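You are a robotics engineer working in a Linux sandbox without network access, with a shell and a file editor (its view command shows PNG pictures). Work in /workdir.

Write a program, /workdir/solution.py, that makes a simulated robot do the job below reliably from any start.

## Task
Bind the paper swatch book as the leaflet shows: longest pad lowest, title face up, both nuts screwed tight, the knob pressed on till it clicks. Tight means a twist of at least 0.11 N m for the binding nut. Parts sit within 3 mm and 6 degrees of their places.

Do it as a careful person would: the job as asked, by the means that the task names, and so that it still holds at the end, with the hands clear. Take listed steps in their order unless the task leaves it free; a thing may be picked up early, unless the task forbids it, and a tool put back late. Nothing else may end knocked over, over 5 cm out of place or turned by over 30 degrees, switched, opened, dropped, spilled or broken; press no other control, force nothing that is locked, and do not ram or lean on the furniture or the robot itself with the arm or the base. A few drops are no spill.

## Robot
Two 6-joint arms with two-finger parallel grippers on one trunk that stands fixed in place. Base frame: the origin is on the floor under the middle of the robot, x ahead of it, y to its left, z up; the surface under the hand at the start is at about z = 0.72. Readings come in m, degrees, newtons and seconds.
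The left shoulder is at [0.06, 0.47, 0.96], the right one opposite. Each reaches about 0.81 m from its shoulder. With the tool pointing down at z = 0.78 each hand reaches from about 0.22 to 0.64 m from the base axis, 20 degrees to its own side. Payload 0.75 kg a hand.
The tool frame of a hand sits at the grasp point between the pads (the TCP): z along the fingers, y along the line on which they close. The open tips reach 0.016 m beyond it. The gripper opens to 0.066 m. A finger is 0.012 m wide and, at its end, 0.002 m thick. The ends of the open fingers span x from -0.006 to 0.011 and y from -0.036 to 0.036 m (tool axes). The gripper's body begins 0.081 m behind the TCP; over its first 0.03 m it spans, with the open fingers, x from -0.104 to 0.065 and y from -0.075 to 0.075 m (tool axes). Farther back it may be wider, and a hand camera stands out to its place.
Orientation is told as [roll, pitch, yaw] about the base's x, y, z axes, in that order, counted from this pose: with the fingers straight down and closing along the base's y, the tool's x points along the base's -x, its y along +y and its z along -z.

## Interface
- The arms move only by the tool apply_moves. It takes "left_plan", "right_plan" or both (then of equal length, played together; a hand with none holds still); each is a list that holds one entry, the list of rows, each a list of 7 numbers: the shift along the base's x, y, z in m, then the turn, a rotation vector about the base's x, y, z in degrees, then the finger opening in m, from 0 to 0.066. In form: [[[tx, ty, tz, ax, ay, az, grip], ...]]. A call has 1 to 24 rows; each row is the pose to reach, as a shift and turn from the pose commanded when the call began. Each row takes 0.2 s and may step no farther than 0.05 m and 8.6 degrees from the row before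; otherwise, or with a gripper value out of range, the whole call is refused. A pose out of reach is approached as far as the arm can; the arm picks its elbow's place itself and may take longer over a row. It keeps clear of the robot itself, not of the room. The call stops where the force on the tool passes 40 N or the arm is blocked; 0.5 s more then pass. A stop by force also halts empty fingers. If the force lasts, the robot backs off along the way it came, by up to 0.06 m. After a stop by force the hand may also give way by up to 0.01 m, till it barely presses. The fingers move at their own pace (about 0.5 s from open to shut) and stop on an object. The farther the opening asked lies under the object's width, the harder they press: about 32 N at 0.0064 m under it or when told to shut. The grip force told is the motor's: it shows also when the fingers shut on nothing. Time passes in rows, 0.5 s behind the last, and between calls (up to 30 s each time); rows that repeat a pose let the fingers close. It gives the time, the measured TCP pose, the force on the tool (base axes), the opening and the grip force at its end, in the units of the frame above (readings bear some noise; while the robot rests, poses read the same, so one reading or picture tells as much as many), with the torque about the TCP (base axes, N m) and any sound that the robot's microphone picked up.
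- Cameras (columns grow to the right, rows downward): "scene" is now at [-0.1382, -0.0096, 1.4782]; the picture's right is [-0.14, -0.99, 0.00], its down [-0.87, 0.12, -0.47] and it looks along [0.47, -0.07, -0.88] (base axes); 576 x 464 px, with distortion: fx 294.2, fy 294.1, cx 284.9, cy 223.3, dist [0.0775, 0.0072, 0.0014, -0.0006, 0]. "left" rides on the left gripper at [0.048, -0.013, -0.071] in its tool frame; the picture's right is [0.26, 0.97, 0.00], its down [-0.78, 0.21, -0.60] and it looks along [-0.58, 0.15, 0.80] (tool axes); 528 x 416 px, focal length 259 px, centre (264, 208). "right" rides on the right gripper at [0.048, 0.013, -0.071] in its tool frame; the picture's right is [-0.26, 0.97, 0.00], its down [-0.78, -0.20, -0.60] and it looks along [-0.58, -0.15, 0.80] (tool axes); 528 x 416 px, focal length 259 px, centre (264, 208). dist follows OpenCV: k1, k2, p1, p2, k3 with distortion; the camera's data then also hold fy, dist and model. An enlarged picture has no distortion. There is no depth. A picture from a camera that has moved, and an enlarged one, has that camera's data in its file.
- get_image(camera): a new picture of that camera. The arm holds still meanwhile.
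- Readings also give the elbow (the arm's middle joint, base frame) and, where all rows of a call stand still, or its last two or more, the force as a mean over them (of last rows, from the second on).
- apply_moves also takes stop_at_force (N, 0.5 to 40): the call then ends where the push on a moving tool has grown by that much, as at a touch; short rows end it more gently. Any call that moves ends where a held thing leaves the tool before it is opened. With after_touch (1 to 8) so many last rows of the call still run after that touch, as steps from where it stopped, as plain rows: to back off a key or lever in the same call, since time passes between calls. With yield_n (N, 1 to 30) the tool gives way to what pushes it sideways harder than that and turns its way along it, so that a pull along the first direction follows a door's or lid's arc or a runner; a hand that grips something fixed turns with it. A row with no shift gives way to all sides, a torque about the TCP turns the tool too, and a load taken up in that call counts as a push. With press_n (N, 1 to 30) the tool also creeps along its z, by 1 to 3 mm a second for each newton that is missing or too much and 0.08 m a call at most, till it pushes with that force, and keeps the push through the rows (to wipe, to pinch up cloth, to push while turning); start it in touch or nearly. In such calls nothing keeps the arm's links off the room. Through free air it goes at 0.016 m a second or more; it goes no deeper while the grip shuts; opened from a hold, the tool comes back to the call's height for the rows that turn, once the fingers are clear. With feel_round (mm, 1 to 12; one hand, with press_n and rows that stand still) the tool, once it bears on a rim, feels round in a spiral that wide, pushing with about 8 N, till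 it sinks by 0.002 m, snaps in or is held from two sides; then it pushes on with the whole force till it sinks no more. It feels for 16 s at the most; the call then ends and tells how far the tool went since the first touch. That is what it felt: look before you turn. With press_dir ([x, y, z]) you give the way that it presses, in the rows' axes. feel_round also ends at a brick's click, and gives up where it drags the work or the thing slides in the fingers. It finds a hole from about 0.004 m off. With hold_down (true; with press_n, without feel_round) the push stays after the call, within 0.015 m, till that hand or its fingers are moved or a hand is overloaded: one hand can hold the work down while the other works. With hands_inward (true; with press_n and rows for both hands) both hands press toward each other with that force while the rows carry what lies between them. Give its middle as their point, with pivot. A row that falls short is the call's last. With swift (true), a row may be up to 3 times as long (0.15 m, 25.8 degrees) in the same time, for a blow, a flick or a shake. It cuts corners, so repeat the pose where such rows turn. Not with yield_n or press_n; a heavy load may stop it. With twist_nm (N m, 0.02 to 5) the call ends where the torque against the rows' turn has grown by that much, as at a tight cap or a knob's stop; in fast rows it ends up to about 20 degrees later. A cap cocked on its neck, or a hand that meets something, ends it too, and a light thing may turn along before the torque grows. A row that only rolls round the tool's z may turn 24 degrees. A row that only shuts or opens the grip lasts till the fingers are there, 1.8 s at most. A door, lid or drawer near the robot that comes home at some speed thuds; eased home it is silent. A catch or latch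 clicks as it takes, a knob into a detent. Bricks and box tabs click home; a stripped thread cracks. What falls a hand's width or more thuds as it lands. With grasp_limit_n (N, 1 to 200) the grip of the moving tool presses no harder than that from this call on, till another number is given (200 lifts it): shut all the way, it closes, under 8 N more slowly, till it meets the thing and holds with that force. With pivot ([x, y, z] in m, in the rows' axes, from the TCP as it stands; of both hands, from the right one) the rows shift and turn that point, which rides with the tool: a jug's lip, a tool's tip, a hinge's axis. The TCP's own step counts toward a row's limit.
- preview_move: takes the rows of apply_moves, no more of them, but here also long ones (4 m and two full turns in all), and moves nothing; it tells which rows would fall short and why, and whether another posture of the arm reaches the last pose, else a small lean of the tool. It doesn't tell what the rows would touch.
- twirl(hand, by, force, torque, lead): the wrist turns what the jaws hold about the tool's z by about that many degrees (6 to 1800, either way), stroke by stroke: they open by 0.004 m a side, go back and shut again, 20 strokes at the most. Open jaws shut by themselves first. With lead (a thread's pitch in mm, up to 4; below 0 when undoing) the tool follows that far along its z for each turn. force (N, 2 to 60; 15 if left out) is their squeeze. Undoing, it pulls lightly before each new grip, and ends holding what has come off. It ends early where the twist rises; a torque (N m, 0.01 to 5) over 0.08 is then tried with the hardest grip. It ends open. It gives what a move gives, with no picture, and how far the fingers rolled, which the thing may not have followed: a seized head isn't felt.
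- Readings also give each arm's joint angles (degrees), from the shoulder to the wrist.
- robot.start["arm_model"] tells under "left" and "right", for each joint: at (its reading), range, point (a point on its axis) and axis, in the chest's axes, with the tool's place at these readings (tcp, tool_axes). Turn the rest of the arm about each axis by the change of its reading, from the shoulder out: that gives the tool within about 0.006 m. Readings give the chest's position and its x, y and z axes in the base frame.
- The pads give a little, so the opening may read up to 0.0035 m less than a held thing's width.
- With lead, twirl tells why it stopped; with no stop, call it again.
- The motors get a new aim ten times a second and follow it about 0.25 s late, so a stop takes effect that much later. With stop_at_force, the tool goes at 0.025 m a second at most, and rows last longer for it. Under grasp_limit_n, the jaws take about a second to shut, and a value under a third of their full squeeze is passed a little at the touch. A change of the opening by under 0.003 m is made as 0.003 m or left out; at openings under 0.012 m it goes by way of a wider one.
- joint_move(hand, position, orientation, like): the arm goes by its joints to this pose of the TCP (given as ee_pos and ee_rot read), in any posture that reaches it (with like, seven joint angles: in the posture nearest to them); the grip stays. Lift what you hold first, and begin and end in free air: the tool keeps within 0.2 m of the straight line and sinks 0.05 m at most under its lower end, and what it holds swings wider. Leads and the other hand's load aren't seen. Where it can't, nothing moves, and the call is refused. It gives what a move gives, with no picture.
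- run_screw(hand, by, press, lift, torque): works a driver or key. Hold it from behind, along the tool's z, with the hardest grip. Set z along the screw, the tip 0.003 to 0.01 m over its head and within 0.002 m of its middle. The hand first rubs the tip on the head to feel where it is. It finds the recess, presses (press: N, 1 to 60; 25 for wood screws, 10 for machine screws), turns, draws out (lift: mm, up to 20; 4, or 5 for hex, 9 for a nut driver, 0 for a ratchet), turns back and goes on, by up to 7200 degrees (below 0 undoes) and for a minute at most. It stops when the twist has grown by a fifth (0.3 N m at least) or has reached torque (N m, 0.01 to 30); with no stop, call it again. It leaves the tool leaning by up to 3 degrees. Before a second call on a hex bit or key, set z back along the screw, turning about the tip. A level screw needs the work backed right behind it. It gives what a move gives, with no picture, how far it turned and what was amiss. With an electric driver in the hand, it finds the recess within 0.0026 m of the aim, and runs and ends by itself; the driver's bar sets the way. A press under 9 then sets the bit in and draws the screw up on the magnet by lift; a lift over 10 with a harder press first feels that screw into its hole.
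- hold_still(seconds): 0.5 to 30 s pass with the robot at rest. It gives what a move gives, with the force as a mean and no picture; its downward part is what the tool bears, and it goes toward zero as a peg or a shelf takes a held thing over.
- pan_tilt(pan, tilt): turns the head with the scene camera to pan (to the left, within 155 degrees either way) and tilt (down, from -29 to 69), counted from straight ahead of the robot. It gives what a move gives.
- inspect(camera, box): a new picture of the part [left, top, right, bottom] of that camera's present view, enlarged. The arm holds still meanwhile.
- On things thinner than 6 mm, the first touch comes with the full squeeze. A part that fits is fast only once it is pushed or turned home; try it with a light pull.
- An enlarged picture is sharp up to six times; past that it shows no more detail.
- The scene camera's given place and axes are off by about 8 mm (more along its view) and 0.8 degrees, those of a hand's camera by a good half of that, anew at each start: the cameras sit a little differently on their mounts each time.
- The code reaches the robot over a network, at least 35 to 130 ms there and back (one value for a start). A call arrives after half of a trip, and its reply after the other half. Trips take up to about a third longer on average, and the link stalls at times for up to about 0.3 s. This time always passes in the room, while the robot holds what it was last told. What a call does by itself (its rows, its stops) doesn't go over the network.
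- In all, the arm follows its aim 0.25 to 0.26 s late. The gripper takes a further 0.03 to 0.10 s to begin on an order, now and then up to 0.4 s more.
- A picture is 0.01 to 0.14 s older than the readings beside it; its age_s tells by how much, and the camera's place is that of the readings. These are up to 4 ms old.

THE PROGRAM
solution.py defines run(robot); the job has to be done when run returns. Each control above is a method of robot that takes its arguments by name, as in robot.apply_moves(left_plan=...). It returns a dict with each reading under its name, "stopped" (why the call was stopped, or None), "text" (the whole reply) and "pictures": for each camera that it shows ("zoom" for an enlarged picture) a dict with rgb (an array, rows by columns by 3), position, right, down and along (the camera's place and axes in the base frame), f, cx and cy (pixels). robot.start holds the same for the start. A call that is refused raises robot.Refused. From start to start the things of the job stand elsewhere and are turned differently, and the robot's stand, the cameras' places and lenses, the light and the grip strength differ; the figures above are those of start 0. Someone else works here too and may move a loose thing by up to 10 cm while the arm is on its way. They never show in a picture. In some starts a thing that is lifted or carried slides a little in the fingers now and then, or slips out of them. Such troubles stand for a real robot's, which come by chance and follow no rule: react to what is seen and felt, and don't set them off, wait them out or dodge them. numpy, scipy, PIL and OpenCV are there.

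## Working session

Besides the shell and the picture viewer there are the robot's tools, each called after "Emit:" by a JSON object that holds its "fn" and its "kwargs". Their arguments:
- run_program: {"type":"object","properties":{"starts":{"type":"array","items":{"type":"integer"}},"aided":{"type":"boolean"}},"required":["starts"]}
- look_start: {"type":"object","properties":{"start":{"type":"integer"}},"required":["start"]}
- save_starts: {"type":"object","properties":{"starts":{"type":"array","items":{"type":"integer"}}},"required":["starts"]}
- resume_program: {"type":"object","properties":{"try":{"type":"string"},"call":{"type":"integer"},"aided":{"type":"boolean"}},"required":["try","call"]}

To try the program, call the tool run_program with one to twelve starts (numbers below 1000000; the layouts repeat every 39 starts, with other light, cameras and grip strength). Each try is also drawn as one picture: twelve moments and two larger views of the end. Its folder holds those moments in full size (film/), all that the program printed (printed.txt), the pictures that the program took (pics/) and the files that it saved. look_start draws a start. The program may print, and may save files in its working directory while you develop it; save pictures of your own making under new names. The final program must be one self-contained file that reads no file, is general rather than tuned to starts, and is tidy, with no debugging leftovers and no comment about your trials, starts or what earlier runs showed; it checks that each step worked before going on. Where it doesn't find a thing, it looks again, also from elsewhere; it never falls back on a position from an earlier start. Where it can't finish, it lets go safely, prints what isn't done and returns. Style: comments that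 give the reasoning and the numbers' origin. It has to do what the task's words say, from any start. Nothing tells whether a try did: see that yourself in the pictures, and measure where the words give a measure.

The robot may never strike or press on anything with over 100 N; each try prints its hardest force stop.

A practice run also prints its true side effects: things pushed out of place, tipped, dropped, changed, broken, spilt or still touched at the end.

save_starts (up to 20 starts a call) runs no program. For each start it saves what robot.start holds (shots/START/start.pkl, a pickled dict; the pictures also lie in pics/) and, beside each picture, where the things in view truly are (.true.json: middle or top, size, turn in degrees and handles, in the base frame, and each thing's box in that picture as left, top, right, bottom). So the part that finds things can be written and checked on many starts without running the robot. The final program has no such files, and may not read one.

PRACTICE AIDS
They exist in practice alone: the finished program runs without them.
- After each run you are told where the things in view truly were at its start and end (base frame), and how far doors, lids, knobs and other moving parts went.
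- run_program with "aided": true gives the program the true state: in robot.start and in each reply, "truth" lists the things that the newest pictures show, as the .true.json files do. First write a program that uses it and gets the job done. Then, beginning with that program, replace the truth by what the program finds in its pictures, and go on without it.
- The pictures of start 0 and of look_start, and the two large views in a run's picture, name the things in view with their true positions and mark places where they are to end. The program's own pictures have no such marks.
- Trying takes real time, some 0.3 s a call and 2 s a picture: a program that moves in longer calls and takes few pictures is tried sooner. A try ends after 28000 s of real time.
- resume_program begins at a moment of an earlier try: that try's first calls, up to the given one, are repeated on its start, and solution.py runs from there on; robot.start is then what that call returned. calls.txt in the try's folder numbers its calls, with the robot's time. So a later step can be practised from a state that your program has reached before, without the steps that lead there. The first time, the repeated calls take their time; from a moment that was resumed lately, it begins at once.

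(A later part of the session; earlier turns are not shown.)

```bash
cd /workdir && cat src/d_survey.py src/e_kit.py src/f_plan.py
```

```text
# ------------------------------------------------------------------- calibrating, finding things

# What the task tells of the errors: degrees at the wrist, and 0.5 degrees in the camera's mount.
CALIBRATION_DOUBT = DEG * np.array([1, 0.8, 0.8, 2.5, 2.5, 2.5, 0.4, 0.4, 0.4])


def seat_camera(arm, views):
    """Find the camera's place on the hand from the fingers, which alone stay sharp in the views' mean."""
    mean = cv2.resize(np.uint8(np.mean([view.rgb for view in views], axis=(0, 3))), None, fx=3, fy=3)
    light = cv2.threshold(mean, 0, 1, cv2.THRESH_OTSU)[1]
    distance = cv2.distanceTransform(light, cv2.DIST_L2, 0) - cv2.distanceTransform(1 - light, cv2.DIST_L2, 0)
    half = views[0].opening / 2
    edge = [(x * TIP_HALF, half, 0) for x in np.linspace(-0.7, 0.7, 8)]
    for d in np.linspace(2 * MM, 14 * MM, 8):
        edge += [(TIP_HALF + 0.21 * d, half + 0.2 * MM + 0.39 * d, -d), (-TIP_HALF - 0.19 * d, half, -d)]
    points = TIPS + np.vstack([edge, np.multiply(edge, (1, -1, 1))])

    def residuals(shift):
        pixels = views[0].pixels(arm.seat.shifted(shift * MM).inv()(points))
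        return map_coordinates(distance, (3 * pixels - 0.5).T[::-1], order=1) / 3

    fits = [least_squares(residuals, start, loss="soft_l1") for start in itertools.product((-3.0, 3.0), repeat=3)]
    arm.seat = arm.seat.shifted(min(fits, key=lambda f: f.cost).x * MM)


def on_plane(view, pixels, z):
    camera = view.camera
    rays = np.c_[(pixels - view.centre) / view.f, np.ones(len(pixels))] @ camera.R.T
    return camera.p + rays * ((z - camera.p[2]) / rays[:, 2:])


def calibrate(arms, views):
    """Fit both arms' calibration so that all views agree on the sheets' holes; gives the board's height."""
    level = TABLE_Z + BOARD_THICK + RISER_TOP + SHEETS[0][2]
    doubt = np.r_[CALIBRATION_DOUBT, CALIBRATION_DOUBT, 5 * MM]

    def apply(x):
        arms[0].calibration, arms[1].calibration = x[:9].copy(), x[9:18].copy()
        return np.vstack([on_plane(view, pixels, level + x[18]) for view, pixels in sights]).reshape(-1, 2, 3)[..., :2]

    def residuals(x):
        holes = apply(x)
        apart = np.linalg.norm(holes[:, 0] - holes[:, 1], axis=1) - 2 * HOLE_Y
        scatter = holes - np.tensordot(same / same.sum(1, keepdims=True), holes, 1)
        return np.r_[scatter.ravel(), apart, 0.3 * MM * x / doubt] / MM

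    x = np.zeros(19)
    for radii in ((40 * MM, 20 * MM), (8 * MM, 3 * MM)):
        sights = [(view, view.project(np.array(sorted(pair, key=lambda hole: hole[1] + 0.3 * hole[0]))))
                  for view in views for pair in Plan([view], level + x[18]).hole_pairs(0.5)]
        if len(sights) < 20:
            raise Impasse("too few sheets in view to calibrate the cameras by")
        for radius in radii:
            middles = apply(x).mean(1)
            same = np.linalg.norm(middles[:, None] - middles, axis=2) < radius
            x = least_squares(residuals, x, loss="soft_l1", f_scale=radius / MM / 15, x_scale=doubt, max_nfev=20).x
        apply(x)
    return TABLE_Z + BOARD_THICK + x[18]



def refine_calibration(arms, views, sheets):
    """Fit the calibration, the sheets' places and their common height to all of their edges."""
    doubt = np.r_[CALIBRATION_DOUBT, CALIBRATION_DOUBT, np.ones(1 + 3 * len(sheets))]
    for search in MM * np.array([4, 3, 2, 2, 1.5, 1, 1, 0.7, 0.5, 0.5]):
        H = np.diag(1 / doubt ** 2)
        b = -H @ np.r_[arms[0].calibration, arms[1].calibration, np.zeros(len(doubt) - 18)]
        for view in views:
            own, camera, motions = 9 * arms.index(view.arm), view.camera, view.camera_slopes()
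            for i, sheet in enumerate(sheets):
                edges = view.edges(sheet.pose, sheet.outline, search)
                if len(edges[0]) < 10 or unit(camera.p - sheet.pose.p)[2] < 0.6:
                    continue
                miss, weight, slope = edge_terms(view, sheet.pose, *edges, search)
                world, J = sheet.pose(edges[0]), np.zeros((len(miss), len(doubt)))
                J[:, own:own + 9] = -np.c_[slope, np.cross(world - camera.p, slope)] @ motions
                J[:, 18] = slope[:, 2]
                J[:, 19 + 3 * i:22 + 3 * i] = np.c_[slope[:, :2], np.cross(world - sheet.pose.p, slope)[:, 2]]
                weight /= 20                     # neighbouring points of an edge err alike
                H, b = H + J.T * weight @ J, b - J.T * weight @ miss
        step = np.linalg.solve(H, b)
        for arm, change in zip(arms, step[:18].reshape(2, 9)):
            arm.calibration = arm.calibration + change
        for sheet, (x, y, yaw) in zip(sheets, step[19:].reshape(-1, 3)):
            sheet.pose = flat(*sheet.pose.p + (x, y, step[18]), sheet.pose.yaw + yaw)


# ------------------------------------------------------------------------------------- the kit

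class Part:
    """A loose part: a sheet if it has a length, else a round one."""

    def __init__(self, name, outline, height, length=0.0, radius=0.0):
        self.name, self.outline, self.height, self.length, self.radius = name, outline, height, length, radius
        self.width = WIDTH if length else 2 * radius
        self.pose, self.fitted, self.screwed = None, False, 0.0
        self.middle = np.array([HEAD - length / 2 if length else 0, 0, 0])
        self.half = np.array([length, WIDTH if length else 0]) / 2
        reach = self.half + radius
        self.underside = self.middle + grid(np.linspace(-reach[0], reach[0], 3 + int(length / 0.012)),
                                            np.linspace(-reach[1], reach[1], 6 if length else 3), [0])
        self.corners = self.middle + grid((-reach[0], reach[0]), (-reach[1], reach[1]), (0, height))

    def solid(self):
        return self.pose @ Pose(self.middle + self.height * UP), *self.half, self.radius

    def riser(self):
        """The block that a sheet starts on; the short strip's lies crosswise."""
        half = (0.3 * self.length, RISER_HALF) if self.length > WIDTH else (RISER_HALF, 9 * MM)
        return self.pose @ Pose(self.middle), *half, 0

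    def looks_right(self, view, pose):
        """Outlines can mislead with small things: a nut has a dark bore, the knob is plain red-brown."""
        if self.length:
            return True
        rim, centre = (view.colour(pose(circle(0, 0, self.height, r)[0])) for r in (5.5 * MM, MM))
        bore = rim.sum() > 1.7 * centre.sum()
        return bore if self.outline is nut_outline else not bore and rim[0] > 1.08 * rim[1] > 1.08 * rim[2]


class Terrain:
    """The height of all that stands on the table, from solids (top's pose, half sizes, rounding)."""

    def __init__(self, solids):
        self.tops = np.array([solid[0].p for solid in solids])
        self.turns = np.exp(-1j * np.array([solid[0].yaw for solid in solids]))
        self.sizes = np.array([solid[1:] for solid in solids])

    def height(self, points, margin=0.0):
        """The highest top within `margin` of each point, seen from above."""
        local = ((points[..., None, :2] - self.tops[:, :2]) @ (1, 1j)) * self.turns
        gap = np.hypot(np.maximum(np.abs(local.real) - self.sizes[:, 0], 0),
                       np.maximum(np.abs(local.imag) - self.sizes[:, 1], 0)) - self.sizes[:, 2]
        return np.max(np.where(gap <= margin, self.tops[:, 2], 0), axis=-1)

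    def room(self, points, margin):
        """How far the points could sink before one of them touches; below 0 they must rise."""
        return np.min(points[..., 2] - self.height(points, margin), axis=-1)


class Kit:
    """Where everything lies, as last seen."""

    def __init__(self):
        self.sheets = [Part(name, sheet_outline(length, thick), thick, length) for name, length, thick in SHEETS]
        self.nuts = [Part(name + " nut", nut_outline, NUT[-1, 1], radius=NUT[0, 0]) for name in ("first", "second")]
        self.knob = Part("knob", knob_outline, KNOB_HEAD[-1, 1], radius=KNOB_HEAD[:, 0].max())
        self.cover, self.strip = self.sheets[-2:]
        self.parts = self.sheets + self.nuts + [self.knob]
        self.jig = self.book = None          # the back cover is loose in its jig
        self.risers = []

    def terrain(self, without=None, loose=True):
        jig, book = self.jig, self.book
        return Terrain(
            [(jig.raised(-BOARD_THICK), 2, 2, 0), (jig @ Pose((BOARD_X, 0, 0)), *BOARD_HALF, 0),
             (jig @ Pose((JIG_X, 0, JIG_TOP)), *JIG_HALF, 0), (book @ Pose((PIN_X, 0, PIN_TOP)), 0, 0, PIN_R),
             (book @ Pose((JIG_X, 0, BACK_TOP)), BACK_LENGTH / 2, WIDTH / 2, 0), (Pose((0, 0, STAND_Z)), STAND_X, 1, 0)]
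            + [(book @ Pose((0, y, POST_TOP)), 0, 0, POST_R) for y in (-HOLE_Y, HOLE_Y)] + self.risers
            + [part.solid() for part in self.parts if part.pose and part is not without and (loose or part.fitted)])

    def seat(self, part):
        """Where the part is to end, in the book's frame."""
        if part is self.knob:
            return Pose((PIN_X, 0, BACK_TOP))
        below = self.sheets[:self.sheets.index(part)] if part.length else self.sheets
        # The hand comes from the right, so the left nut goes first and is not in its way.
        y = 0 if part.length else HOLE_Y if part is self.nuts[0] else -HOLE_Y
        return Pose((0, y, BACK_TOP + sum(sheet.height for sheet in below)))

    def find_sheets(self, views, board):
        """The first sight of the sheets, which lie on their risers; tells whether all were found."""
        plan = Plan(views, board + RISER_TOP + self.sheets[0].height)
        for sheet in self.sheets:
            score, pose = (plan.sheets(sheet.length) + [(0, None)])[0]
            sheet.pose = pose.raised(-self.sheets[0].height) if score > 0.6 else None
        return [sheet for sheet in self.sheets if sheet.pose]

    def find_book(self, views):
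        """The jig is in line with the sheets on the kit's board; the posts tell which end is which."""
        sheets = [sheet for sheet in self.sheets if sheet.pose]
        board, yaw = sheets[0].pose.p[2] - RISER_TOP, np.median([sheet.pose.yaw for sheet in sheets])
        self.risers = [sheet.riser() for sheet in sheets]
        plan = Plan(views, board + JIG_TOP)
        points, ways = back_outline(np.array([JIG_X, 0, 1]))
        found = []
        for middle in plan.peaks(plan.match((points - (JIG_X, 0, 0)) @ rot_z(-yaw), ways @ rot_z(-yaw)), 0.2)[:3]:
            for turn in (0, np.pi):
                pose = flat(*middle[:2], board, yaw + turn) @ Pose((-JIG_X, 0, 0))
                pose = fit(views, pose, back_outline, doubt_of(4 * MM, 0, 2 * DEG))
                found.append((support(views, pose, back_outline)[0] + support(views, pose, posts_outline(POST_TOP))[0], pose))
        score, pose = max(found, key=first, default=(0, None))
        self.jig = self.book = pose if score > 0.7 else None

    def find(self, parts, views, around=None):
        """Look for these parts: on table and board, or on anything `around` a point. Those not seen lose their pose."""
        for part in parts:
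            part.pose = None
        terrain, plans = self.terrain(), {}
        area, grounds = WORKSPACE, terrain.tops[:2, 2]
        if around is not None:
            area = around[:2] + [[-0.16], [0.16]]
            heights = terrain.height(grid(*np.linspace(*area, 33).T, [0]))
            grounds = np.unique(np.round(heights / (3 * MM))) * 3 * MM
        for part in parts:
            found = []
            for ground in grounds:
                level = ground + min(part.height, NUT[-1, 1])
                plan = plans[level] = plans.get(level) or Plan(views, level, area)
                poses = ([pose for _, pose in plan.sheets(part.length)[:3]] if part.length
                         else [Pose(p) for p in plan.rings(part.radius, 0.25)[:8]])
                for pose in poses:
                    under = terrain.height(pose(part.underside if part.length else part.middle)).max()
                    if abs(under - ground) < 3.5 * MM and not self.taken(pose):
                        found.append(self.judge(part, flat(*pose.p[:2], under, pose.yaw), views))
            score, pose = max(found, key=first, default=(0, None))
            part.pose = pose if score > 0.65 else None

    def taken(self, pose):
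        return any(part.pose and np.linalg.norm((part.pose.p - pose.p)[:2]) < 8 * MM for part in self.parts)

    @staticmethod
    def judge(part, pose, views):
        """The part's outline fitted to its best views from this pose on, and its support there."""
        views = [view for view in views if support([view], pose, part.outline)[1] > 0.7]
        views = sorted(views, key=lambda view: np.linalg.norm(view.camera.p - pose.p))[:3]
        if not views:
            return 0, pose
        pose = fit(views, pose, part.outline, doubt_of(4 * MM, 0.5 * MM, 4 * DEG * bool(part.length)))
        each = [(view, fit([view], pose, part.outline, doubt_of(MM, 0), MM)) for view in views]
        return np.median([support([view], own, part.outline)[0] * part.looks_right(view, own)
                          for view, own in each]), pose


# ------------------------------------------------------------------------------------ planning

# The underside of the gripper's body in the tool's frame, from side views: rail, camera and rear block.
BODY = MM * np.array([(x, y, z) for half, side_view in (
    (75, [(-22, -70), (-11, -70), (0, -70), (11, -70), (22, -70), (22, -85), (22, -100)]),
    (22, [(42, -64), (52, -64), (62, -64), (65, -76), (65, -88), (65, -100), (65, -111)]),
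    (22, [(x, -85) for x in range(-34, -105, -10)] + [(-111, -95), (-118, -104)]))
    for x, z in side_view for y in np.linspace(-half, half, 1 + half // 5)])
HOVER = 30 * MM                          # over a grip: clear of the highest loose part
OVERLAP = 2.5 * MM                       # of the fingertips beyond a sheet's underside, where there is room
LEANS = [lean * DEG for lean in (0, 10, 15, 20, 25, 30, 35, 40, -10)]
FAR_LEANS = [lean * DEG for lean in (37.5, -30, -35, -40, -45)]     # camera low: it sees badly, but reaches farthest

# `pose` is the part's, turned to suit if it is round; `hold` is the tool in the part's frame.
Grip = namedtuple("Grip", "cost arm pose hold opening")


def finger_cloud(opening):
    return np.vstack([finger_points(opening, side, MM * np.array([0, 4, 8, 13, 20, 30, 45, 60])) for side in (-1, 1)])


def hold_of(x, heading, lean, lowest, middle):
    """The tool with its lowest corner at height `lowest`, and the fingers' middle over x at height `middle`."""
    z = lowest + TIP_HALF * abs(np.sin(lean))
    return hand_pose((x + np.cos(heading) * (middle - z) * np.tan(lean), 0, z), heading, lean)


def lowest_of(tool):
    return tool(finger_points(0, 1, [0]))[:, 2].min()


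class Planner:
    """Chooses how a part is held, and where it is laid down on the way if one grip won't do."""

    def __init__(self, kit, arms, part):
        self.kit, self.arms, self.part, self.terrain = kit, arms, part, kit.terrain(without=part)
        self.turns = [0] if part.length else np.arange(-180, 180, 7.5) * DEG
        # Wide open leaves most room for error; less has to do beside a neighbour.
        self.openings = (OPEN, WIDTH + 8 * MM) if part.length else (part.width + 14 * MM, part.width + 7 * MM)
        self.clouds = {opening: finger_cloud(opening) for opening in (*self.openings, part.width)}
        # The leaflet leans back behind the kit, so the gripper's body goes little farther than the parts.
        self.farthest = max(kit.jig((0.17, 0, 0))[0], part.pose.p[0] + 15 * MM)

    def holds(self, final):
        """Holds with their costs. Threading wants a hold by the holes, ferrying one at the middle."""
        part = self.part
        if not part.length:
            # The knob's head is pinched close to the fingertips: higher up they squeeze it out. Beside
            # the board's edge only a high hold has room, but that is too shaky for threading.
            heights = MM * np.array([(6.5, 13.3), (9, 13.3)] if part is self.kit.knob else [(3.5, 9), (6.5, 10.5), (9, 11.5)])
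            return [(min((lean / DEG - 21) ** 2 / 400, 3) + 1.5 * i, hold_of(0, 0, lean, *height))
                    for lean in (LEANS if final else LEANS + FAR_LEANS) for i, height in enumerate(heights[:1] if final else heights)]
        best = max(-5 * MM, part.middle[0]) if final else part.middle[0]
        places = [x for x in best + MM * np.array([0, -15] if final else [0, 22, -22, 44, -44])
                  if abs(x - part.middle[0]) < part.length / 2 - 10 * MM]
        # A sheet that lies flat leaves the fingertips only its thickness to hold on to. The cover's seat is
        # just under the posts' shoulder, so there the fingertips must not keep it as high.
        overlap = MM if final and part is self.kit.cover else OVERLAP
        return [((lean / DEG - 17) ** 2 / 400 + abs(x - best) / (15 * MM if final else 60 * MM)
                 + (final and heading > 0) + (lowest == 0), hold_of(x, heading, lean, lowest, part.height / 2))
                for x in places for heading in (0, np.pi) for lean in LEANS for lowest in (-overlap, 0)]

    def strain(self, arm, tool, opening):
        """The cost of having the tool here; infinite if it has no room."""
        fingers, body = tool(self.clouds[opening]), tool(BODY)
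        beyond = max(0, body[:, 0].max() - self.farthest) / (15 * MM)
        if (min(self.terrain.room(points, 3.5 * MM) for points in (fingers, tool(self.clouds[self.part.width]))) < -0.6 * MM
                or self.terrain.room(body, 5 * MM) < 3 * MM or beyond > 2):
            return np.inf
        tight = (self.terrain.room(fingers, 8 * MM) < -0.6 * MM) + 3 * (self.terrain.room(body, 12 * MM) < 10 * MM)
        stretch = max(0, np.linalg.norm(arm.chain.wrist(tool)) - 0.54) / 0.04
        return stretch ** 2 + beyond ** 2 + tight + 0.5 * (opening != self.openings[0]) + (arm.joints_for(tool)[4] < 20 * DEG)

    def grip(self, arm, pose, hold):
        """The best way for this arm to hold the part like this at this pose."""
        best = Grip(np.inf, arm, pose, hold, OPEN)
        for turned in (pose @ Pose(R=rot_z(turn)) for turn in self.turns):
            tool = turned @ hold
            if arm.reaches(tool) and arm.reaches(tool.raised(HOVER)):
                best = min(best, *(Grip(self.strain(arm, tool, opening), arm, turned, hold, opening)
                                   for opening in self.openings), key=first)
        return best

    def legs(self, pose, final):
        """The grips that work at this pose, each with its whole cost, cheapest first."""
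        legs = [(cost, self.grip(arm, pose, hold)) for cost, hold in self.holds(final) for arm in self.arms]
        return sorted([(cost + grip.cost, grip) for cost, grip in legs if grip.cost < np.inf], key=first)

    def best_leg(self, legs, pose, bound=np.inf):
        """Of these the cheapest that also works at `pose`: its cost, the grip there and its own."""
        best = (bound, None, None)
        for cost, own in legs:
            if cost >= best[0]:
                break
            grip = self.grip(own.arm, pose, own.hold)
            best = min(best, (cost + grip.cost, grip, own), key=first)
        return best

    def spots(self):
        """Poses in which the part lies safely on the board, a riser or the book; the more central ones first."""
        part, fixed, found = self.part, self.kit.terrain(loose=False), []
        step = 10 * MM if part.length else 24 * MM
        middles = self.kit.jig((BOARD_X, 0, 0) + grid(*(np.arange(-half, half, step) for half in BOARD_HALF), [0]))
        middles[:, 2] = fixed.height(middles)
        bearing = fixed.height(middles[:, None] + circle(0, 0, 0, 14 * MM, 8)[0]).min(1) > middles[:, 2] - MM
        highest = self.kit.jig.p[2] + (POST_TOP if part.length else MM)
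        middles = middles[bearing & (middles[:, 2] > self.kit.jig.p[2] - MM) & (middles[:, 2] < highest)]
        for yaw in self.kit.jig.yaw + np.arange(-135, 181, 45) * DEG if part.length else [0]:
            free = self.terrain.room(middles[:, None] + (part.underside - part.middle) @ rot_z(-yaw), 9 * MM) > -MM
            found += [flat(*middle, yaw) @ Pose(-part.middle) for middle in middles[free]]
        return sorted(found, key=lambda spot: abs(spot(part.middle)[1]))

    def plan(self):
        """The grip to take the part with, the grip that it is let go in, and whether that is at its seat."""
        part, seat = self.part, self.kit.book @ self.kit.seat(self.part)
        lasts = self.legs(seat.raised(OVERLAP + MM), True)
        cost, take, give = self.best_leg(lasts, part.pose)
        # A second grip is one more chance to go wrong: only a very awkward direct way is worse.
        if cost > 5:
            _, ferry, spot = self.relay(self.legs(part.pose, False), lasts, cost - 3)
            if ferry:
                return ferry, spot, False
        if not take:
            raise Impasse("no way found to bring the %s to its place" % part.name)
        return take, give, True

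    def aside(self, arm):
        """A grip in which the arm can lay down what it holds, as near by as may be."""
        best = (np.inf, None)
        for way, spot in sorted(((np.linalg.norm(spot.p - arm.tool.p) / 0.1, spot) for spot in self.spots()), key=first):
            if way < best[0]:
                grip = self.grip(arm, spot.raised(OVERLAP), arm.held.inv())
                best = min(best, (way + grip.cost, grip), key=first)
        if not best[1]:
            raise Trouble("no free spot to lay the %s on" % self.part.name)
        return best[1]._replace(pose=best[1].pose.raised(-OVERLAP))

    def strokes(self):
        """The arm, the hold, and the first and last turn about the post for the best stroke on a nut.

        A far post is reached only by a leaning tool, and then the whole wrist has to swing round
        it. With the camera toward the shoulder, the last joint stays in the middle of its range.
        """
        seat, found = self.kit.book @ self.kit.seat(self.part), []
        for arm, lean in itertools.product(self.arms, LEANS):
            hold = hold_of(0, 0, -lean, 4 * MM, 9 * MM)
            middle = np.arctan2(*(arm.chain.shoulder - seat.p)[1::-1]) - seat.yaw

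            def free(turn):
                tool = seat @ Pose(R=rot_z(turn)) @ hold
                return (arm.reaches(tool) and arm.reaches(tool.raised(HOVER)) and np.linalg.norm(arm.chain.wrist(tool)) < 0.568
                        and self.terrain.room(tool(self.clouds[self.openings[1]]), 1.5 * MM) > 2 * MM)

            for usable, turns in itertools.groupby(middle + np.linspace(82.5, -82.5, 23) * DEG, free):
                if usable:
                    turns = list(turns)
                    found.append((turns[0] - turns[-1] - abs(lean), arm, hold, turns[0], turns[-1]))
        if not found:
            raise Impasse("no way found to turn the %s" % self.part.name)
        return max(found, key=first)[1:]

    def relay(self, firsts, lasts, bound):
        """The best spot that one of the `firsts` can lay the part on, and one of the `lasts` take it from."""
        best = (bound, None, None)
        for spot in self.spots() if firsts else []:
            turned = abs(np.angle(np.exp(1j * (spot.yaw - self.kit.jig.yaw)))) / 3 * bool(self.part.length)
            onward, again, _ = self.best_leg(lasts, spot, best[0] - turned - firsts[0][0])
            if again:
                # It is let go from just above, so that the fingertips stay off the ground.
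                cost, give, take = self.best_leg(firsts, spot.raised(OVERLAP), best[0] - turned - onward)
                if give:
                    best = (cost + onward + turned, take, give._replace(pose=give.pose.raised(-OVERLAP)))
        return best
```

```bash
cd /workdir && cat src/g_job.py
```

```text
# ------------------------------------------------------------------------------------- the job

# Fingertips' x, y, z, heading outward and lean for each hand's survey, on the left. The views overlap
# and differ in height, roll and lean, so that each joint's offset shows in them.
SURVEY = [(0.34, 0.30, 0.90, 180, 0), (0.36, 0.28, 0.88, 80, 0), (0.37, 0.08, 0.91, -5, 18), (0.42, 0.20, 0.82, 0, 10),
          (0.48, 0.10, 0.90, -12, 30), (0.58, 0.20, 0.89, -8, 32), (0.47, 0.24, 0.92, 0, 28), (0.56, 0.36, 0.90, 30, 28),
          (0.45, 0.38, 0.91, 50, 25), (0.33, 0.38, 0.91, 40, 18)]
# Sideways offsets for the successive tries at getting a hole over a post's tip or shoulder.
PECKS = 0.7 * MM * np.array([(0, 0), (0, 0), (-1, 0), (0, 0), (0, -1), (0, 1), (1, 0), (-1, -1), (-1, 1), (1, -1), (1, 1), (0, 0)])
PARK = (0.27, 0.41, 0.95, 15, 8)


def on_own_side(arm, x, y, z, heading, lean):
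    return hand_pose((x, y * arm.side, z), heading * arm.side * DEG, lean * DEG)


class Job:
    def __init__(self, robot):
        self.robot, self.kit = robot, Kit()
        self.arms = [Arm(robot, name) for name in ("left", "right")]
        self.active, self.doubts = None, []

    # ---- moving about

    def use(self, arm):
        """One hand works at a time; the other waits out of its way and out of its pictures."""
        if self.active not in (None, arm):
            self.travel(self.active, on_own_side(self.active, *PARK))
        self.active = arm

    def travel(self, arm, goal):
        """Rise, move over by the joints' shortest way, and sink: as low as is safe, in case the load falls."""
        terrain = self.kit.terrain(without=arm.part)
        points = np.vstack([finger_cloud(arm.reading("grip_width")), BODY] + ([arm.held(arm.part.underside)] if arm.part else []))
        start, end = arm.q, arm.joints_for(goal)
        n = 1 + int(max(np.linalg.norm(goal.p - arm.tool.p) / (25 * MM), np.abs(end - start).max() / (6 * DEG)))
        tools = [arm.tool_at(start + (end - start) * i / n) for i in range(n + 1)]
        heights = maximum_filter([max(tool.p[2] - terrain.room(tool(points), 14 * MM) + 14 * MM, z)
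                                  for tool, z in zip(tools, np.linspace(arm.tool.p[2], goal.p[2], n + 1))], 5)
        path = [tool.raised(z - tool.p[2]) for tool, z in zip(tools, heights)]
        if arm.adrift:
            arm.straight(path[0])
            arm.go(path[0])
        # The arm trails its rows and would cut the corners, so it pauses at both.
        self.check(arm, arm.follow([path[0]] * 2 + path + [path[-1], goal]))

    @staticmethod
    def check(arm, reply):
        if arm.part and arm.reading("grip_width") < arm.part.width - 5 * MM:
            part, arm.part = arm.part, None
            part.pose = arm.tool @ arm.held
            raise Lost("the %s is no longer between the fingers" % part.name)
        if reply["stopped"]:
            raise Trouble("the %s arm was stopped: %s" % (arm.name, reply["stopped"]))

    # ---- looking

    def survey(self):
        views = []
        for arm in self.arms:
            arm.go(on_own_side(arm, *PARK))
        for arm in self.arms:
            for pose in SURVEY:
                arm.go(on_own_side(arm, *pose))
                views.append(arm.look())
            arm.go(on_own_side(arm, *PARK))
            seat_camera(arm, views[-len(SURVEY):])
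        sheets = self.kit.find_sheets(views, calibrate(self.arms, views))
        refine_calibration(self.arms, views, sheets)
        self.kit.find_book(views)
        if not self.kit.book:
            raise Impasse("the back cover was not found")
        self.kit.find(self.kit.nuts + [self.kit.knob], views)

    def look_around(self, point):
        """A view of this point by whichever hand can take one, or None."""
        for lean, turn, back, arm in itertools.product((25, 10, 38), (25, -25, 60, -60), (0.04, 0.1), self.arms):
            heading = np.arctan2(*(point - arm.chain.shoulder)[1::-1]) + turn * DEG
            tool = hand_pose((*point[:2], TABLE_Z + 0.13) - rot_z(heading) @ (back, 0, 0), heading, lean * DEG)
            if arm.reaches(tool) and tool(BODY)[:, 0].max() < self.kit.jig((0.2, 0, 0))[0]:
                self.use(arm)
                self.travel(arm, tool)
                if arm.opening < OPEN:
                    arm.fingers(OPEN)
                return arm.look()

    def search(self, part, around):
        """Find a part anew: near where it was, from more and more sides, then all over the table."""
        views = []
        for offset in [] if around is None else [(0, 0), (0.03, 0.08), (0.03, -0.08), (-0.08, 0), (0.08, 0)]:
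            views += filter(None, [self.look_around(around + (*offset, 0))])
            self.kit.find([part], views, around)
            if part.pose:
                return
        for y in np.linspace(-0.54, 0.42, 9):
            views = list(filter(None, (self.look_around(np.array([x, y, 0])) for x in (0.3, 0.42, 0.54, 0.64))))
            self.kit.find([part], views)
            if part.pose:
                return
        raise Impasse("the %s was not found" % part.name)

    def confirm(self, arm, part, reach):
        """Measure a lying part from close by; it may have been moved."""
        view = arm.look()
        doubt = doubt_of(reach, 0.7 * MM, 3 * DEG * bool(part.length), 2 * DEG * (part.pose.tilt > DEG))
        starts = [part.pose, scan(view, [part.pose], part.outline, square(2 * reach, 0.5 * MM))]
        share, pose = best_fit([view], starts, part.outline, doubt, reach)
        note("confirm", part, pose, share)
        if share < 0.55:
            raise Lost("the %s is not where it was seen" % part.name)
        part.pose = pose

    def measure_held(self, arm, views):
        """Where the part sits in the fingers. They fix it sideways, but it may slide, and a sheet may swing."""
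        part = arm.part
        if part.length:
            doubt, swings = np.array([3 * MM, 0.7 * MM, 1.5 * MM, DEG, 4 * DEG, DEG]), (0, -8, 8, -18, 18)
        else:
            doubt, swings = np.array([3 * MM, 0.7 * MM, 0.1 * MM, 0, 0, 0]), [0]
        starts = [arm.tool @ arm.held @ Pose((slide * MM, 0, 0), rot_y(swing * DEG)) for swing in swings for slide in (0, -5, 5)]
        share, pose = best_fit(views, starts, part.outline, doubt)
        note("held", part, pose, share, (arm.tool @ arm.held).inv() @ pose)
        if share < 0.5:
            raise Trouble("the %s is not seen in the fingers" % part.name)
        arm.held = arm.tool.inv() @ pose

    def measure_book(self, view, part, level=False):
        """Locate the posts or the pin that this part goes on: the back cover shifts in its jig."""
        kit = self.kit
        sides = () if part is kit.knob else (-1,) if part is kit.nuts[1] else (-1, 1)
        outline = posts_outline(POST_TOP - kit.seat(part).p[2], sides) if sides else pin_outline
        # Only two posts tell the turn and, by their spacing, the distance.
        both = len(sides) == 2 and not level
        poses = [kit.book @ flat(0, 0, z * MM, yaw * DEG) for z, yaw in grid((-1.5, 0, 1.5), (-0.7, 0, 0.7)) if both or z == yaw == 0]
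        book = scan(view, poses, outline, square(8 * MM, MM / 3))          # the two arms disagree by up to 5 mm
        book = fit([view], book, outline, doubt_of(MM, MM * both, 0.5 * DEG * both), 0.6 * MM)
        share, in_view = support([view], book, outline)
        note("book", part, book, share, in_view)
        if share < 0.6 or in_view < 0.3:
            raise Trouble("the place for the %s is not seen" % part.name)
        kit.book = book

    # ---- taking and setting down

    def take(self, part, grip):
        arm, part.pose = grip.arm, grip.pose
        self.use(arm)
        arm.fingers(grip.opening)
        self.travel(arm, (part.pose @ grip.hold).raised(HOVER))
        self.confirm(arm, part, 5 * MM)
        arm.settle((part.pose @ grip.hold).raised(part.height + 7 * MM - lowest_of(grip.hold)), 1.3 * MM)
        self.confirm(arm, part, 3 * MM)
        tool = part.pose @ grip.hold
        if abs(lowest_of(grip.hold)) < 0.1 * MM:
            arm.touch_down(tool)
        elif abs(arm.straight(tool)) > 1.2 * MM:
            arm.straight(tool)
        self.confirm(arm, part, 3 * MM)
        # Gently first, so that the part is centred and not squeezed out.
        arm.fingers(0, 8)
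        width = arm.fingers(0)
        note("grip", part, width, (arm.tool @ grip.hold.inv()).inv() @ part.pose)
        if abs(width - part.width + MM) > 2 * MM:
            raise Lost("the fingers closed to %.1f mm on the %s" % (width / MM, part.name))
        off = (grip.hold @ arm.tool.inv() @ part.pose).p
        arm.part, arm.held = part, grip.hold.inv() @ Pose((off[0], 0, off[2]))

    def let_go(self, arm, opening):
        """Open the fingers and draw them straight up."""
        arm.part.pose, arm.part = arm.tool @ arm.held, None
        arm.fingers(opening)
        arm.straight(arm.tool.raised(HOVER), True)

    def lay_down(self, arm, grip):
        part = arm.part
        self.travel(arm, grip.pose.raised(20 * MM) @ arm.held.inv())
        with suppress(Trouble):                              # unseen, it still has to be put down
            self.measure_held(arm, [arm.look()])
        tool = grip.pose @ arm.held.inv()
        arm.settle(tool.raised(8 * MM), 1.3 * MM)
        ground = self.kit.terrain(without=part).room(tool(finger_cloud(part.width)), 3 * MM)
        arm.straight(tool.raised(max(0.5 * MM - ground, 0 if part.length else -MM)))
        self.let_go(arm, grip.opening)
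        part.pose = grip.pose

    # ---- fitting

    def thread(self, arm, grip):
        """Bring the held part's holes over their posts or pin, and slide it down as far as it goes by itself."""
        part, kit = arm.part, self.kit
        seat = Pose(kit.seat(part).p, kit.book.R.T @ grip.pose.R)
        top = (PIN_TOP if part is kit.knob else POST_TOP) - seat.p[2]

        def tool_for(height, x=0.0, y=0.0):
            return kit.book @ seat @ Pose((x, y, height)) @ arm.held.inv()

        def height():
            return ((kit.book @ seat).inv() @ arm.tool @ arm.held).p[2]

        def place():
            return ((kit.book @ seat).inv() @ arm.tool @ arm.held).p

        def line_up(move):
            # Just short of the posts, one picture shows both: the camera's errors drop out.
            back = (HEAD if part.length else part.radius) + 12 * MM
            move(tool_for(top + 8 * MM, -back))
            self.check(arm, arm.reply)
            close = arm.look((kit.book @ seat)((-back / 2, 0, top)), 3 if part is kit.knob else 2.2)
            self.measure_held(arm, [close, arm.look()] if part.length > 30 * MM else [close])
            close.hide((arm.tool @ arm.held)(part.corners))
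            self.measure_book(close, part, felt)
            arm.straight(tool_for(top + 11 * MM), True)

        def enters(offset):
            """The chamfers catch a hole from 1.4 mm off. A miss shows as the hand staying up."""
            arm.settle(arm.tool_at(arm.joints_for(tool_for(top, *offset)) - arm.nod(4 * MM)), 0.9 * MM)
            note("hover", (place() - top * UP) / MM, arm.miss(arm.tool_at(arm.joints_for(tool_for(top, *offset)) - arm.nod(4 * MM))) / MM)
            arm.dip(height() - top + (5.5 * MM if part.length else 3.5 * MM))
            note("touched", (place() - top * UP) / MM, arm.reading("ft_force"))
            # A straight push helps it over the chamfer. It is taken off again before the hand rises:
            # a nut that dropped into its thread just then would lift the book.
            pushes = arm.push((3, 5, 0))
            while height() > top - 2.3 * MM and next(pushes, None):
                note("pushed", (place() - top * UP) / MM, arm.reading("ft_force"))
            return height() < top - 2.3 * MM

        felt = False
        line_up(lambda tool: self.travel(arm, tool))
        if not part.length:
            # Pictures tell a round part's height badly, so its foot first feels for the tip, beside the bore.
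            arm.settle(tool_for(top + 6 * MM, 0, 5 * MM), 1.3 * MM)
            arm.touch_down(tool_for(top + MM, 0, 5 * MM))
            note("felt", part, (place() - top * UP) / MM, arm.reading("ft_force"))
            arm.held, felt = arm.tool.inv() @ (arm.tool @ arm.held).raised(top - height()), True
            arm.straight(tool_for(top + 11 * MM, 0, 5 * MM))
            line_up(arm.straight)
        for attempt, offset in enumerate(PECKS):
            if attempt and (attempt % 3 == 0 or not part.length):
                line_up(arm.straight)
            entered = enters(offset)
            note("entered", part, entered, (place() - top * UP) / MM, arm.reading("ft_force"))
            self.check(arm, arm.reply)
            if entered:
                break
            arm.straight(tool_for(top + 11 * MM))
        else:
            raise Trouble("the %s does not go on" % part.name)
        if not part.length:
            list(arm.push((3, 0)))
            note("down", part, (place() - top * UP) / MM, arm.reading("ft_force"))
            return
        # The fingertips end on the sheet below. Where the sheet stops sooner, mostly on the posts' shoulder,
        # it is raised and tried again. Heights are good to 4 mm, but near that shoulder less has to do.
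        lowest, offsets = max(-lowest_of(arm.held.inv()), 0), iter(PECKS[:8])
        down, offset = lowest + np.clip((top - SHOULDER - lowest) / 2, 1.5 * MM, 4 * MM), next(offsets)
        while offset is not None and height() > lowest + MM:
            before = height()
            arm.straight(tool_for(max(before - 8 * MM, lowest - 2 * MM), *offset))
            self.check(arm, arm.reply)
            if height() < down:
                break
            if height() > before - 2 * MM:
                note("caught", part, (place() - top * UP) / MM, lowest - top, arm.reading("ft_force"))
                offset = next(offsets, None)
                if offset is not None:
                    arm.straight(tool_for(before + 4 * MM, *offset))
        note("down", part, place() / MM, lowest, arm.reading("ft_force"))

    def check_seated(self, arm, part):
        """A sheet must lie flat on the one below, and not hang by its holes from the posts' shoulder."""
        view, seat = arm.look(), self.kit.book @ self.kit.seat(part)
        outline = top_outline(part.length, part.height)
        pose = fit([view], seat, outline, doubt_of(MM, 2 * MM, 1.5 * DEG, 2 * DEG), 2 * MM)
        share = support([view], pose, outline)[0]
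        pitch = rotvec(seat.R.T @ pose.R)[1]
        note("seated", part, share, seat.inv() @ pose)
        if share < 0.5:
            raise Lost("the %s is not seen in its place" % part.name)
        if part is not self.kit.strip and pitch < -2.4 * DEG:
            part.pose = pose
            raise Trouble("the %s hangs on the posts" % part.name)

    def locate_nut(self, arm, part, tools):
        """A nut on its post, seen from these poses of the hand that is to turn it: where the lines of sight meet."""
        expected, sights = (self.kit.book @ self.kit.seat(part)).raised(max(THREAD - part.screwed, 0)), []
        for tool in tools:
            self.travel(arm, tool)
            view = arm.look(expected.p, 2.5)
            start = scan(view, [expected], nut_outline, square(9 * MM, 0.5 * MM) @ view.camera.R.T @ expected.R)
            share, pose = best_fit([view], [start], nut_outline, doubt_of(2 * MM, 2 * MM), MM)
            note("sight", share, expected.inv() @ pose)
            if share > 0.55:
                along = unit(pose.p - view.camera.p)
                sights.append((np.eye(3) - 0.99 * np.outer(along, along), pose.p))
        if len(sights) < 2:
            self.measure_book(view, part)                    # only a bare post shows that the nut has gone
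            raise Lost("the %s is not on its post" % part.name)
        nut = Pose(np.linalg.solve(sum(across for across, _ in sights), sum(across @ p for across, p in sights)), expected.R)
        note("nut", arm.name, expected.inv() @ nut)
        return nut

    def screw(self, part):
        """Run a nut down its post stroke by stroke, and on till the fingers slip round it.

        The full grip slips at about 0.006 N m for each newton, which is tight and yet spares the thread.
        """
        arm, hold, start, end = Planner(self.kit, self.arms, part).strokes()
        middle, opening, begun = (start + end) / 2, part.width + 7 * MM, min(part.screwed, THREAD)

        def tool(turn, height=0.0):
            return nut @ Pose((0, 0, height + begun - min(part.screwed, THREAD)), rot_z(turn)) @ hold

        def swing(to):
            nonlocal turn
            turns, turn = np.linspace(turn, to, 2 + int(abs(to - turn) / (7.6 * DEG))), to
            self.check(arm, arm.follow([tool(each) for each in turns]))

        def stroke(start, end, grip=True):
            """Swing back, grip and turn; gives the torque about the post at the end."""
            swing(start)
            if abs(arm.miss(tool(start))[2]) > 2.5 * MM:
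                arm.straight(tool(start))
            if grip and abs(arm.fingers(0) - part.width + MM) > 2 * MM:
                raise Trouble("the fingers miss the %s on its post" % part.name)
            swing(end)
            torque = (arm.reading("ft_torque") + np.cross(arm.tool.p - nut.p, arm.reading("ft_force")))[2]
            note("stroke", int((start - end) / DEG), grip, "%.2f %.2f" % (torque, arm.reading("ft_torque")[2]), arm.miss(tool(end)) / MM, arm.reading("finger_force"))
            if grip:
                part.screwed += PITCH * (start - end) / (2 * np.pi)
                arm.fingers(opening)
            return torque

        self.use(arm)
        arm.fingers(part.width + 20 * MM)
        nut, turn = (self.kit.book @ self.kit.seat(part)).raised(THREAD - begun), middle
        nut = self.locate_nut(arm, part, [tool(each, 20 * MM) for each in (start, end, middle)])
        arm.fingers(opening)
        arm.settle(tool(middle, 14 * MM), 1.3 * MM)
        arm.straight(tool(middle))
        while part.screwed < THREAD - PITCH / 4:
            stroke(start, end)
        # Halfway round, the fingers close across the arm, where it gives way easily: both then press alike.
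        # The torque reading holds the joints' friction and scatters by 0.03 N m, so means are compared.
        last = min(middle + 35 * DEG, start), max(middle - 25 * DEG, end)
        twist = 0
        for _ in range(3):
            stroke(start, end)
            twist = max(twist, np.mean([stroke(*last) - stroke(*last, grip=False) for _ in range(4)]))
            note("twist", "%.3f" % twist)
            if twist > 1.1 * TIGHT:
                break
        arm.straight(arm.tool.raised(HOVER))
        if twist < TIGHT / 2:
            raise Trouble("the %s does not get tight" % part.name)
        print("The %s is screwed down, with a twist of %.2f N m." % (part.name, twist))
        if twist < TIGHT:
            self.doubts.append("the %s may not be tight enough" % part.name)

    def press_home(self, part):
        """Push the knob on with the fingertips, harder and harder till it clicks."""
        planner = Planner(self.kit, self.arms, part)
        part.pose = self.kit.book @ self.kit.seat(part).raised(1.5 * MM)      # it rests that high before the click
        grip = min((planner.grip(arm, part.pose, hand_pose((0, 0, part.height), 0, 0)) for arm in self.arms), key=first)
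        arm, part.pose = grip.arm, grip.pose
        self.use(arm)
        arm.fingers(part.width + 14 * MM)
        self.travel(arm, (part.pose @ grip.hold).raised(15 * MM))
        self.confirm(arm, part, 5 * MM)
        arm.fingers(6 * MM)                                  # a little apart, they keep it upright
        arm.settle((part.pose @ grip.hold).raised(5 * MM), 0.9 * MM)
        arm.touch_down(part.pose @ grip.hold)
        pushes = arm.push(range(4, 40, 4))                   # the robot stops at 40 N
        while not self.clicked() and not arm.adrift and next(pushes, None):
            note("push", arm.miss(part.pose @ grip.hold) / MM, arm.reading("ft_force"))
        arm.straight(arm.tool.raised(HOVER))
        if not self.clicked():
            raise Trouble("the knob did not click")

    def clicked(self):
        return any(word in arm.heard for arm in self.arms for word in ("snap", "click"))

    def mount(self, part):
        """Bring one part to its seat and make it fast, going on from what is seen whenever a step fails."""
        around, set_on = None, False
        for _ in range(10):
            try:
                if not part.pose:
                    self.search(part, around)
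                if not set_on:
                    take, give, last = Planner(self.kit, self.arms, part).plan()
                    note("plan", part, take, give)
                    self.take(part, take)
                    if not last:
                        self.lay_down(take.arm, give)
                        continue
                    take.arm.heard = ""
                    self.thread(take.arm, give)
                    self.let_go(take.arm, min(give.opening, WIDTH + 9 * MM))
                    set_on, part.screwed = not part.length, 0.0
                if part.length:
                    self.check_seated(take.arm, part)
                elif part is self.kit.knob:
                    self.press_home(part)
                else:
                    self.screw(part)
                part.pose, part.fitted = self.kit.book @ self.kit.seat(part), True
                note("fitted", part)
                return
            except Trouble as trouble:
                print("%s; trying again" % trouble)
                self.free_hand(part)
                if isinstance(trouble, Lost):
                    around, part.pose, set_on = part.pose.p, None, False
        raise Impasse("the %s could not be fitted" % part.name)

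    def free_hand(self, part):
        """Lay down what the working hand holds, and open it."""
        arm = self.active
        if arm and arm.part:
            self.lay_down(arm, Planner(self.kit, self.arms, part).aside(arm))
        elif arm:
            arm.fingers(OPEN if part.length else part.width + 7 * MM)

    def run(self):
        try:
            self.survey()
            for part in self.kit.parts:
                self.mount(part)
        except (Trouble, Impasse) as trouble:
            print("Stopped: %s." % trouble)
        self.use(None)
        left = self.doubts + ["the %s is not fitted" % part.name for part in self.kit.parts if not part.fitted]
        print("Not done: %s." % ", ".join(left) if left else "The swatch book is bound.")


def run(robot):
    Job(robot).run()
```

```bash
cd /workdir && cat src/z_dev.py build.sh; ls runs | tail -12; ls dev; cat dev/replay.py
```

```text
import pickle, traceback, os, time, copy
np.set_printoptions(precision=1, suppress=True, linewidth=220)
NOTES = open('notes.txt', 'w'); _print = print
def print(*a, file=None, **k):
    if file is None: _print(*a, **k); a = ('>>', LOG.n if 'LOG' in globals() else '') + a
    _print(*a, file=NOTES, flush=True)
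class Logger:
    def __init__(s, robot, start=None):
        s.r = robot; s.start = start or robot.start; s.Refused = robot.Refused; s.log = [dict(fn='start', reply=s.start)]; s.truth = {}; s.base = 0; s.notes = []
    def __getattr__(s, fn):
        def call(**k):
            try: r = getattr(s.r, fn)(**k)
            except s.Refused as e:
                s.log.append(dict(fn=fn, k=k, reply={}, refused=str(e))); raise
            s.log.append(dict(fn=fn, k=k, reply=r))
            if r.get('stopped'): print(s.n, 'STOPPED', r['stopped'][8:70], file=NOTES if 'torque grew' in r['stopped'] else None)
            if r.get('heard'): print(s.n, 'HEARD', r['heard'])
            return r
        return call
    @property
    def n(s): return s.base + len(s.log) - 1
    def save(s):
        for e in s.log:
            r = e['reply'] = dict(e['reply'])
            r['pictures'] = {n: dict(p, rgb=cv2.imencode('.jpg', p['rgb'][..., ::-1], [1, 97])[1]) for n, p in r.get('pictures', {}).items() if n != 'scene'}
        s.log[0]['jpg'] = True; s.log[0]['notes'] = s.notes; s.log[0]['base'] = s.base
        pickle.dump(s.log, open('log.pkl', 'wb'))
def fmt(x):
    if isinstance(x, Pose): return '[%.1f %.1f %.1f|%.1f %.1f %.1f]' % (*x.p / MM, *(rotvec(x.R) / DEG))
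    if isinstance(x, Part): return x.name[:6]
    if isinstance(x, Grip):
        return '%s(%.0f,%.0f,%.0f y%.0f|x%.0f h%.0f l%.0f lo%.1f o%.0f c%.1f)' % (x.arm.name[0], *x.pose.p * 1e3, x.pose.yaw / DEG, x.hold(TIPS)[0] * 1e3, x.hold.yaw / DEG, np.arcsin(x.hold.R[2, 0]) / DEG, lowest_of(x.hold) / MM, x.opening * 1e3, x.cost)
    if isinstance(x, (float, np.floating)): return '%.2f' % x if abs(x) > .07 else '%.1fmm' % (x / MM)
    return str(x).replace('  ', ' ')
def note(*a):
    a = list(a)
    for i, x in enumerate(a):
        if isinstance(x, Arm):
            a[i] = 'F%s T%s' % (np.array(x.reading('ft_force')), x.reading('ft_torque')); a[i + 1] = 'miss%s' % ((x.tool(TIPS) - a[i + 1](TIPS)) / MM)
    print(LOG.n, *map(fmt, a), file=NOTES, flush=True)
    if 'LOUD' in globals(): _print(LOG.n, *map(fmt, a))
    if 'JOB' in globals(): LOG.notes.append((LOG.n, a[0], state(JOB)))
def pk(p): return None if p is None else (p.p, p.R)
def up(p): return None if p is None else Pose(*p)
def state(j):
    k = j.kit
    return copy.deepcopy(dict(arms=[dict(calibration=a.calibration, seat=pk(a.seat), lag=a.lag, command=a.command, opening=a.opening, held=pk(a.held), part=k.parts.index(a.part) if a.part else None) for a in j.arms],
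        parts=[(pk(p.pose), p.fitted) for p in k.parts], jig=pk(k.jig), book=pk(k.book), risers=[(pk(r[0]), *r[1:]) for r in k.risers], active=j.arms.index(j.active) if j.active else None))
def restore(j, s):
    k = j.kit
    for a, d in zip(j.arms, s['arms']):
        a.calibration, a.seat, a.lag, a.command, a.opening, a.held = d['calibration'], up(d['seat']), d['lag'], d['command'], d['opening'], up(d['held'])
        a.adrift = False; a.part = None if d['part'] is None else k.parts[d['part']]
    for p, (pose, f) in zip(k.parts, s['parts']): p.pose, p.fitted = up(pose), f
    k.jig, k.book, k.risers = up(s['jig']), up(s['book']), [(up(r[0]), *r[1:]) for r in s['risers']]
    j.active = None if s['active'] is None else j.arms[s['active']]
_init = Job.__init__
def _i2(s, robot):
    global JOB
    _init(s, robot); JOB = s
Job.__init__ = _i2
_run = run
def run(robot):
    global LOG
    t0 = time.process_time()
    if 'RESUME' in globals():
        L = pickle.load(open('/workdir/runs/%s/log.pkl' % RESUME[0], 'rb')); st = L[0]['reply']
        for p in st['pictures'].values(): p['rgb'] = cv2.imdecode(p['rgb'], 1)[..., ::-1]
        LOG = Logger(robot, st); LOG.base = RESUME[1]; j = Job(LOG); restore(j, [s for n, _, s in L[0]['notes'] if n == RESUME[1]][-1])
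        rep = [e['reply'] for e in L[:RESUME[1] - L[0]['base'] + 1] if 'left_ee_pos' in e['reply']][-1]
        for a in j.arms: a.take_readings(rep)
        body = lambda: resumed(j)
    else:
        LOG = Logger(robot); body = lambda: _run(LOG)
    try: body()
    except Exception: print(traceback.format_exc()[-900:])
    finally: LOG.save(); print('cpu', round(time.process_time() - t0))
#!/bin/sh
# ./build.sh [final | dev/file.py]
cd /workdir
if [ "$1" = final ]; then cat src/[a-y]_*.py > solution.py; else cat src/[a-y]_*.py $1 src/z_dev.py > solution.py; fi
python3 -m py_compile solution.py && wc -l solution.py
040_start10
041_start20
041_start31
041_start36
041_start8
042_start36
043_start12
043_start2
043_start3
043_start4
043_start6
043_start7
a2.py
a3.py
a4.py
a5.py
a6.py
a7.py
a8.py
arm.py
b1.py
b2.py
b3.py
calls.py
ctl.py
devcal.py
e1.py
e10.py
e11.py
e12.py
e13.py
e14.py
e2.py
e3.py
e4.py
e5.py
e6.py
e7.py
e8.py
e9.py
g1.py
g2.pkl
g2.py
g3.py
g4.pkl
g4.py
g5.py
k1.py
k2.py
kin.py
lag.py
lag2.py
lag3.py
mock.py
n1.py
n2.py
n3.py
n4.py
n5.py
n6.py
n7.py
nlib.py
r1.py
replay.py
s1.py
sheet.py
t1.py
t10.py
t11.py
t12.py
t13.py
t14.py
t15.py
t16.py
t17.py
t18.py
t19.py
t2.py
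t20.py
t21.py
t22.py
t23.py
t24.py
t25.py
t26.py
t27.py
t28.py
t29.py
t3.py
t30.py
t31.py
t32.py
t33.py
t34.py
t35.py
t36.py
t37.py
t38.py
t4.py
t5.pkl
t5.py
t6.py
t7.py
t8.py
t9.py
vis.py
xlib.py
import pickle,sys,glob,time
for f in sorted(glob.glob('/workdir/src/[a-y]_*.py')): exec(compile(open(f).read(),f,'exec'))
np.set_printoptions(precision=2,suppress=True,linewidth=200)
class Fake:
    class Refused(Exception): pass
    def __init__(s,d,pics=True):
        d=glob.glob('/workdir/runs/'+d+'*')[0] if not d.startswith('/') else d
        s.L=pickle.load(open(d+'/log.pkl','rb')); s.i=0
        for e in s.L if pics else s.L[:1]:
            for p in e['reply'].get('pictures',{}).values(): p['rgb']=np.ascontiguousarray(cv2.imdecode(p['rgb'],1)[...,::-1 if s.L[0].get('jpg') else 1])
        s.start=s.L[0]['reply']
    def __getattr__(s,fn):
        def call(**k):
            s.i+=1; e=s.L[s.i]; assert e['fn']==fn,(s.i,e['fn'],fn)
            if 'refused' in e: raise s.Refused(e['refused'])
            return e['reply']
        return call
def views_of(F,arms,upto=10**9):
    V=[]
    for i,e in enumerate(F.L[1:upto],1):
        r=e['reply']
        if 'left_ee_pos' in r:
            for a in arms.values(): a.take_readings(r)
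        if e['fn'] in('get_image','inspect'):
            v=View(arms[e['k']['camera']],list(r['pictures'].values())[0]); v.n=i; v.truth=r.get('truth'); V.append(v)
    return V
def truth_of(F,upto=45):
    T={}
    for e in F.L[:upto]:
        for t in e['reply'].get('truth',[]): T[(t['name'],tuple(t['centre']))]=t
    return list(T.values())
def overlay(v,items,s=1):
    im=cv2.resize(v.rgb,None,fx=s,fy=s,interpolation=cv2.INTER_CUBIC)
    for pose,ol in items:
        P,px,n,real=v.edges(pose,ol,.5*MM)
        if not len(P): continue
        ok=real&(np.abs(misses(v,pose,P,px,n))<.9)
        for u,k in zip(v.project(pose(P)),ok): cv2.circle(im,(int((u[0]*s-.5)*16),int((u[1]*s-.5)*16)),14,(0,255,0) if k else (255,0,255),-1,cv2.LINE_AA,4)
    return im
def save(ims,cols=3,name='/workdir/v.png'):
    h,w=ims[0].shape[:2]; W=np.zeros((h*((len(ims)+cols-1)//cols),w*min(cols,len(ims)),3),np.uint8)
    for i,m in enumerate(ims): W[h*(i//cols):h*(i//cols)+m.shape[0],w*(i%cols):w*(i%cols)+m.shape[1]]=m
    cv2.imwrite(name,W[...,::-1])

_z=open('/workdir/src/z_dev.py').read()
exec(_z[_z.index('def fmt'):_z.index('def note')]); exec(_z[_z.index('def pk'):_z.index('_init = ')])
def note(*a): print(*map(fmt,[x for x in a if not isinstance(x,Arm)]))
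def at(F,n,which=-1,sn=None):
    """job state at the last note with call number <= n (or sn), readings of call n"""
    j=Job(F); N=F.L[0]['notes']; b=F.L[0]['base']; m=max(k for k,_,_ in N if k<=(sn or n)); restore(j,[s for k,_,s in N if k==m][which])
    r=[e['reply'] for e in F.L[:n-b+1] if 'left_ee_pos' in e['reply']][-1]
    for a in j.arms: a.take_readings(r)
    return j
def view_at(F,j,n):
    e=F.L[n-F.L[0]['base']]; return View(j.arms[e['k']['camera']=='right'],list(e['reply']['pictures'].values())[0])
```

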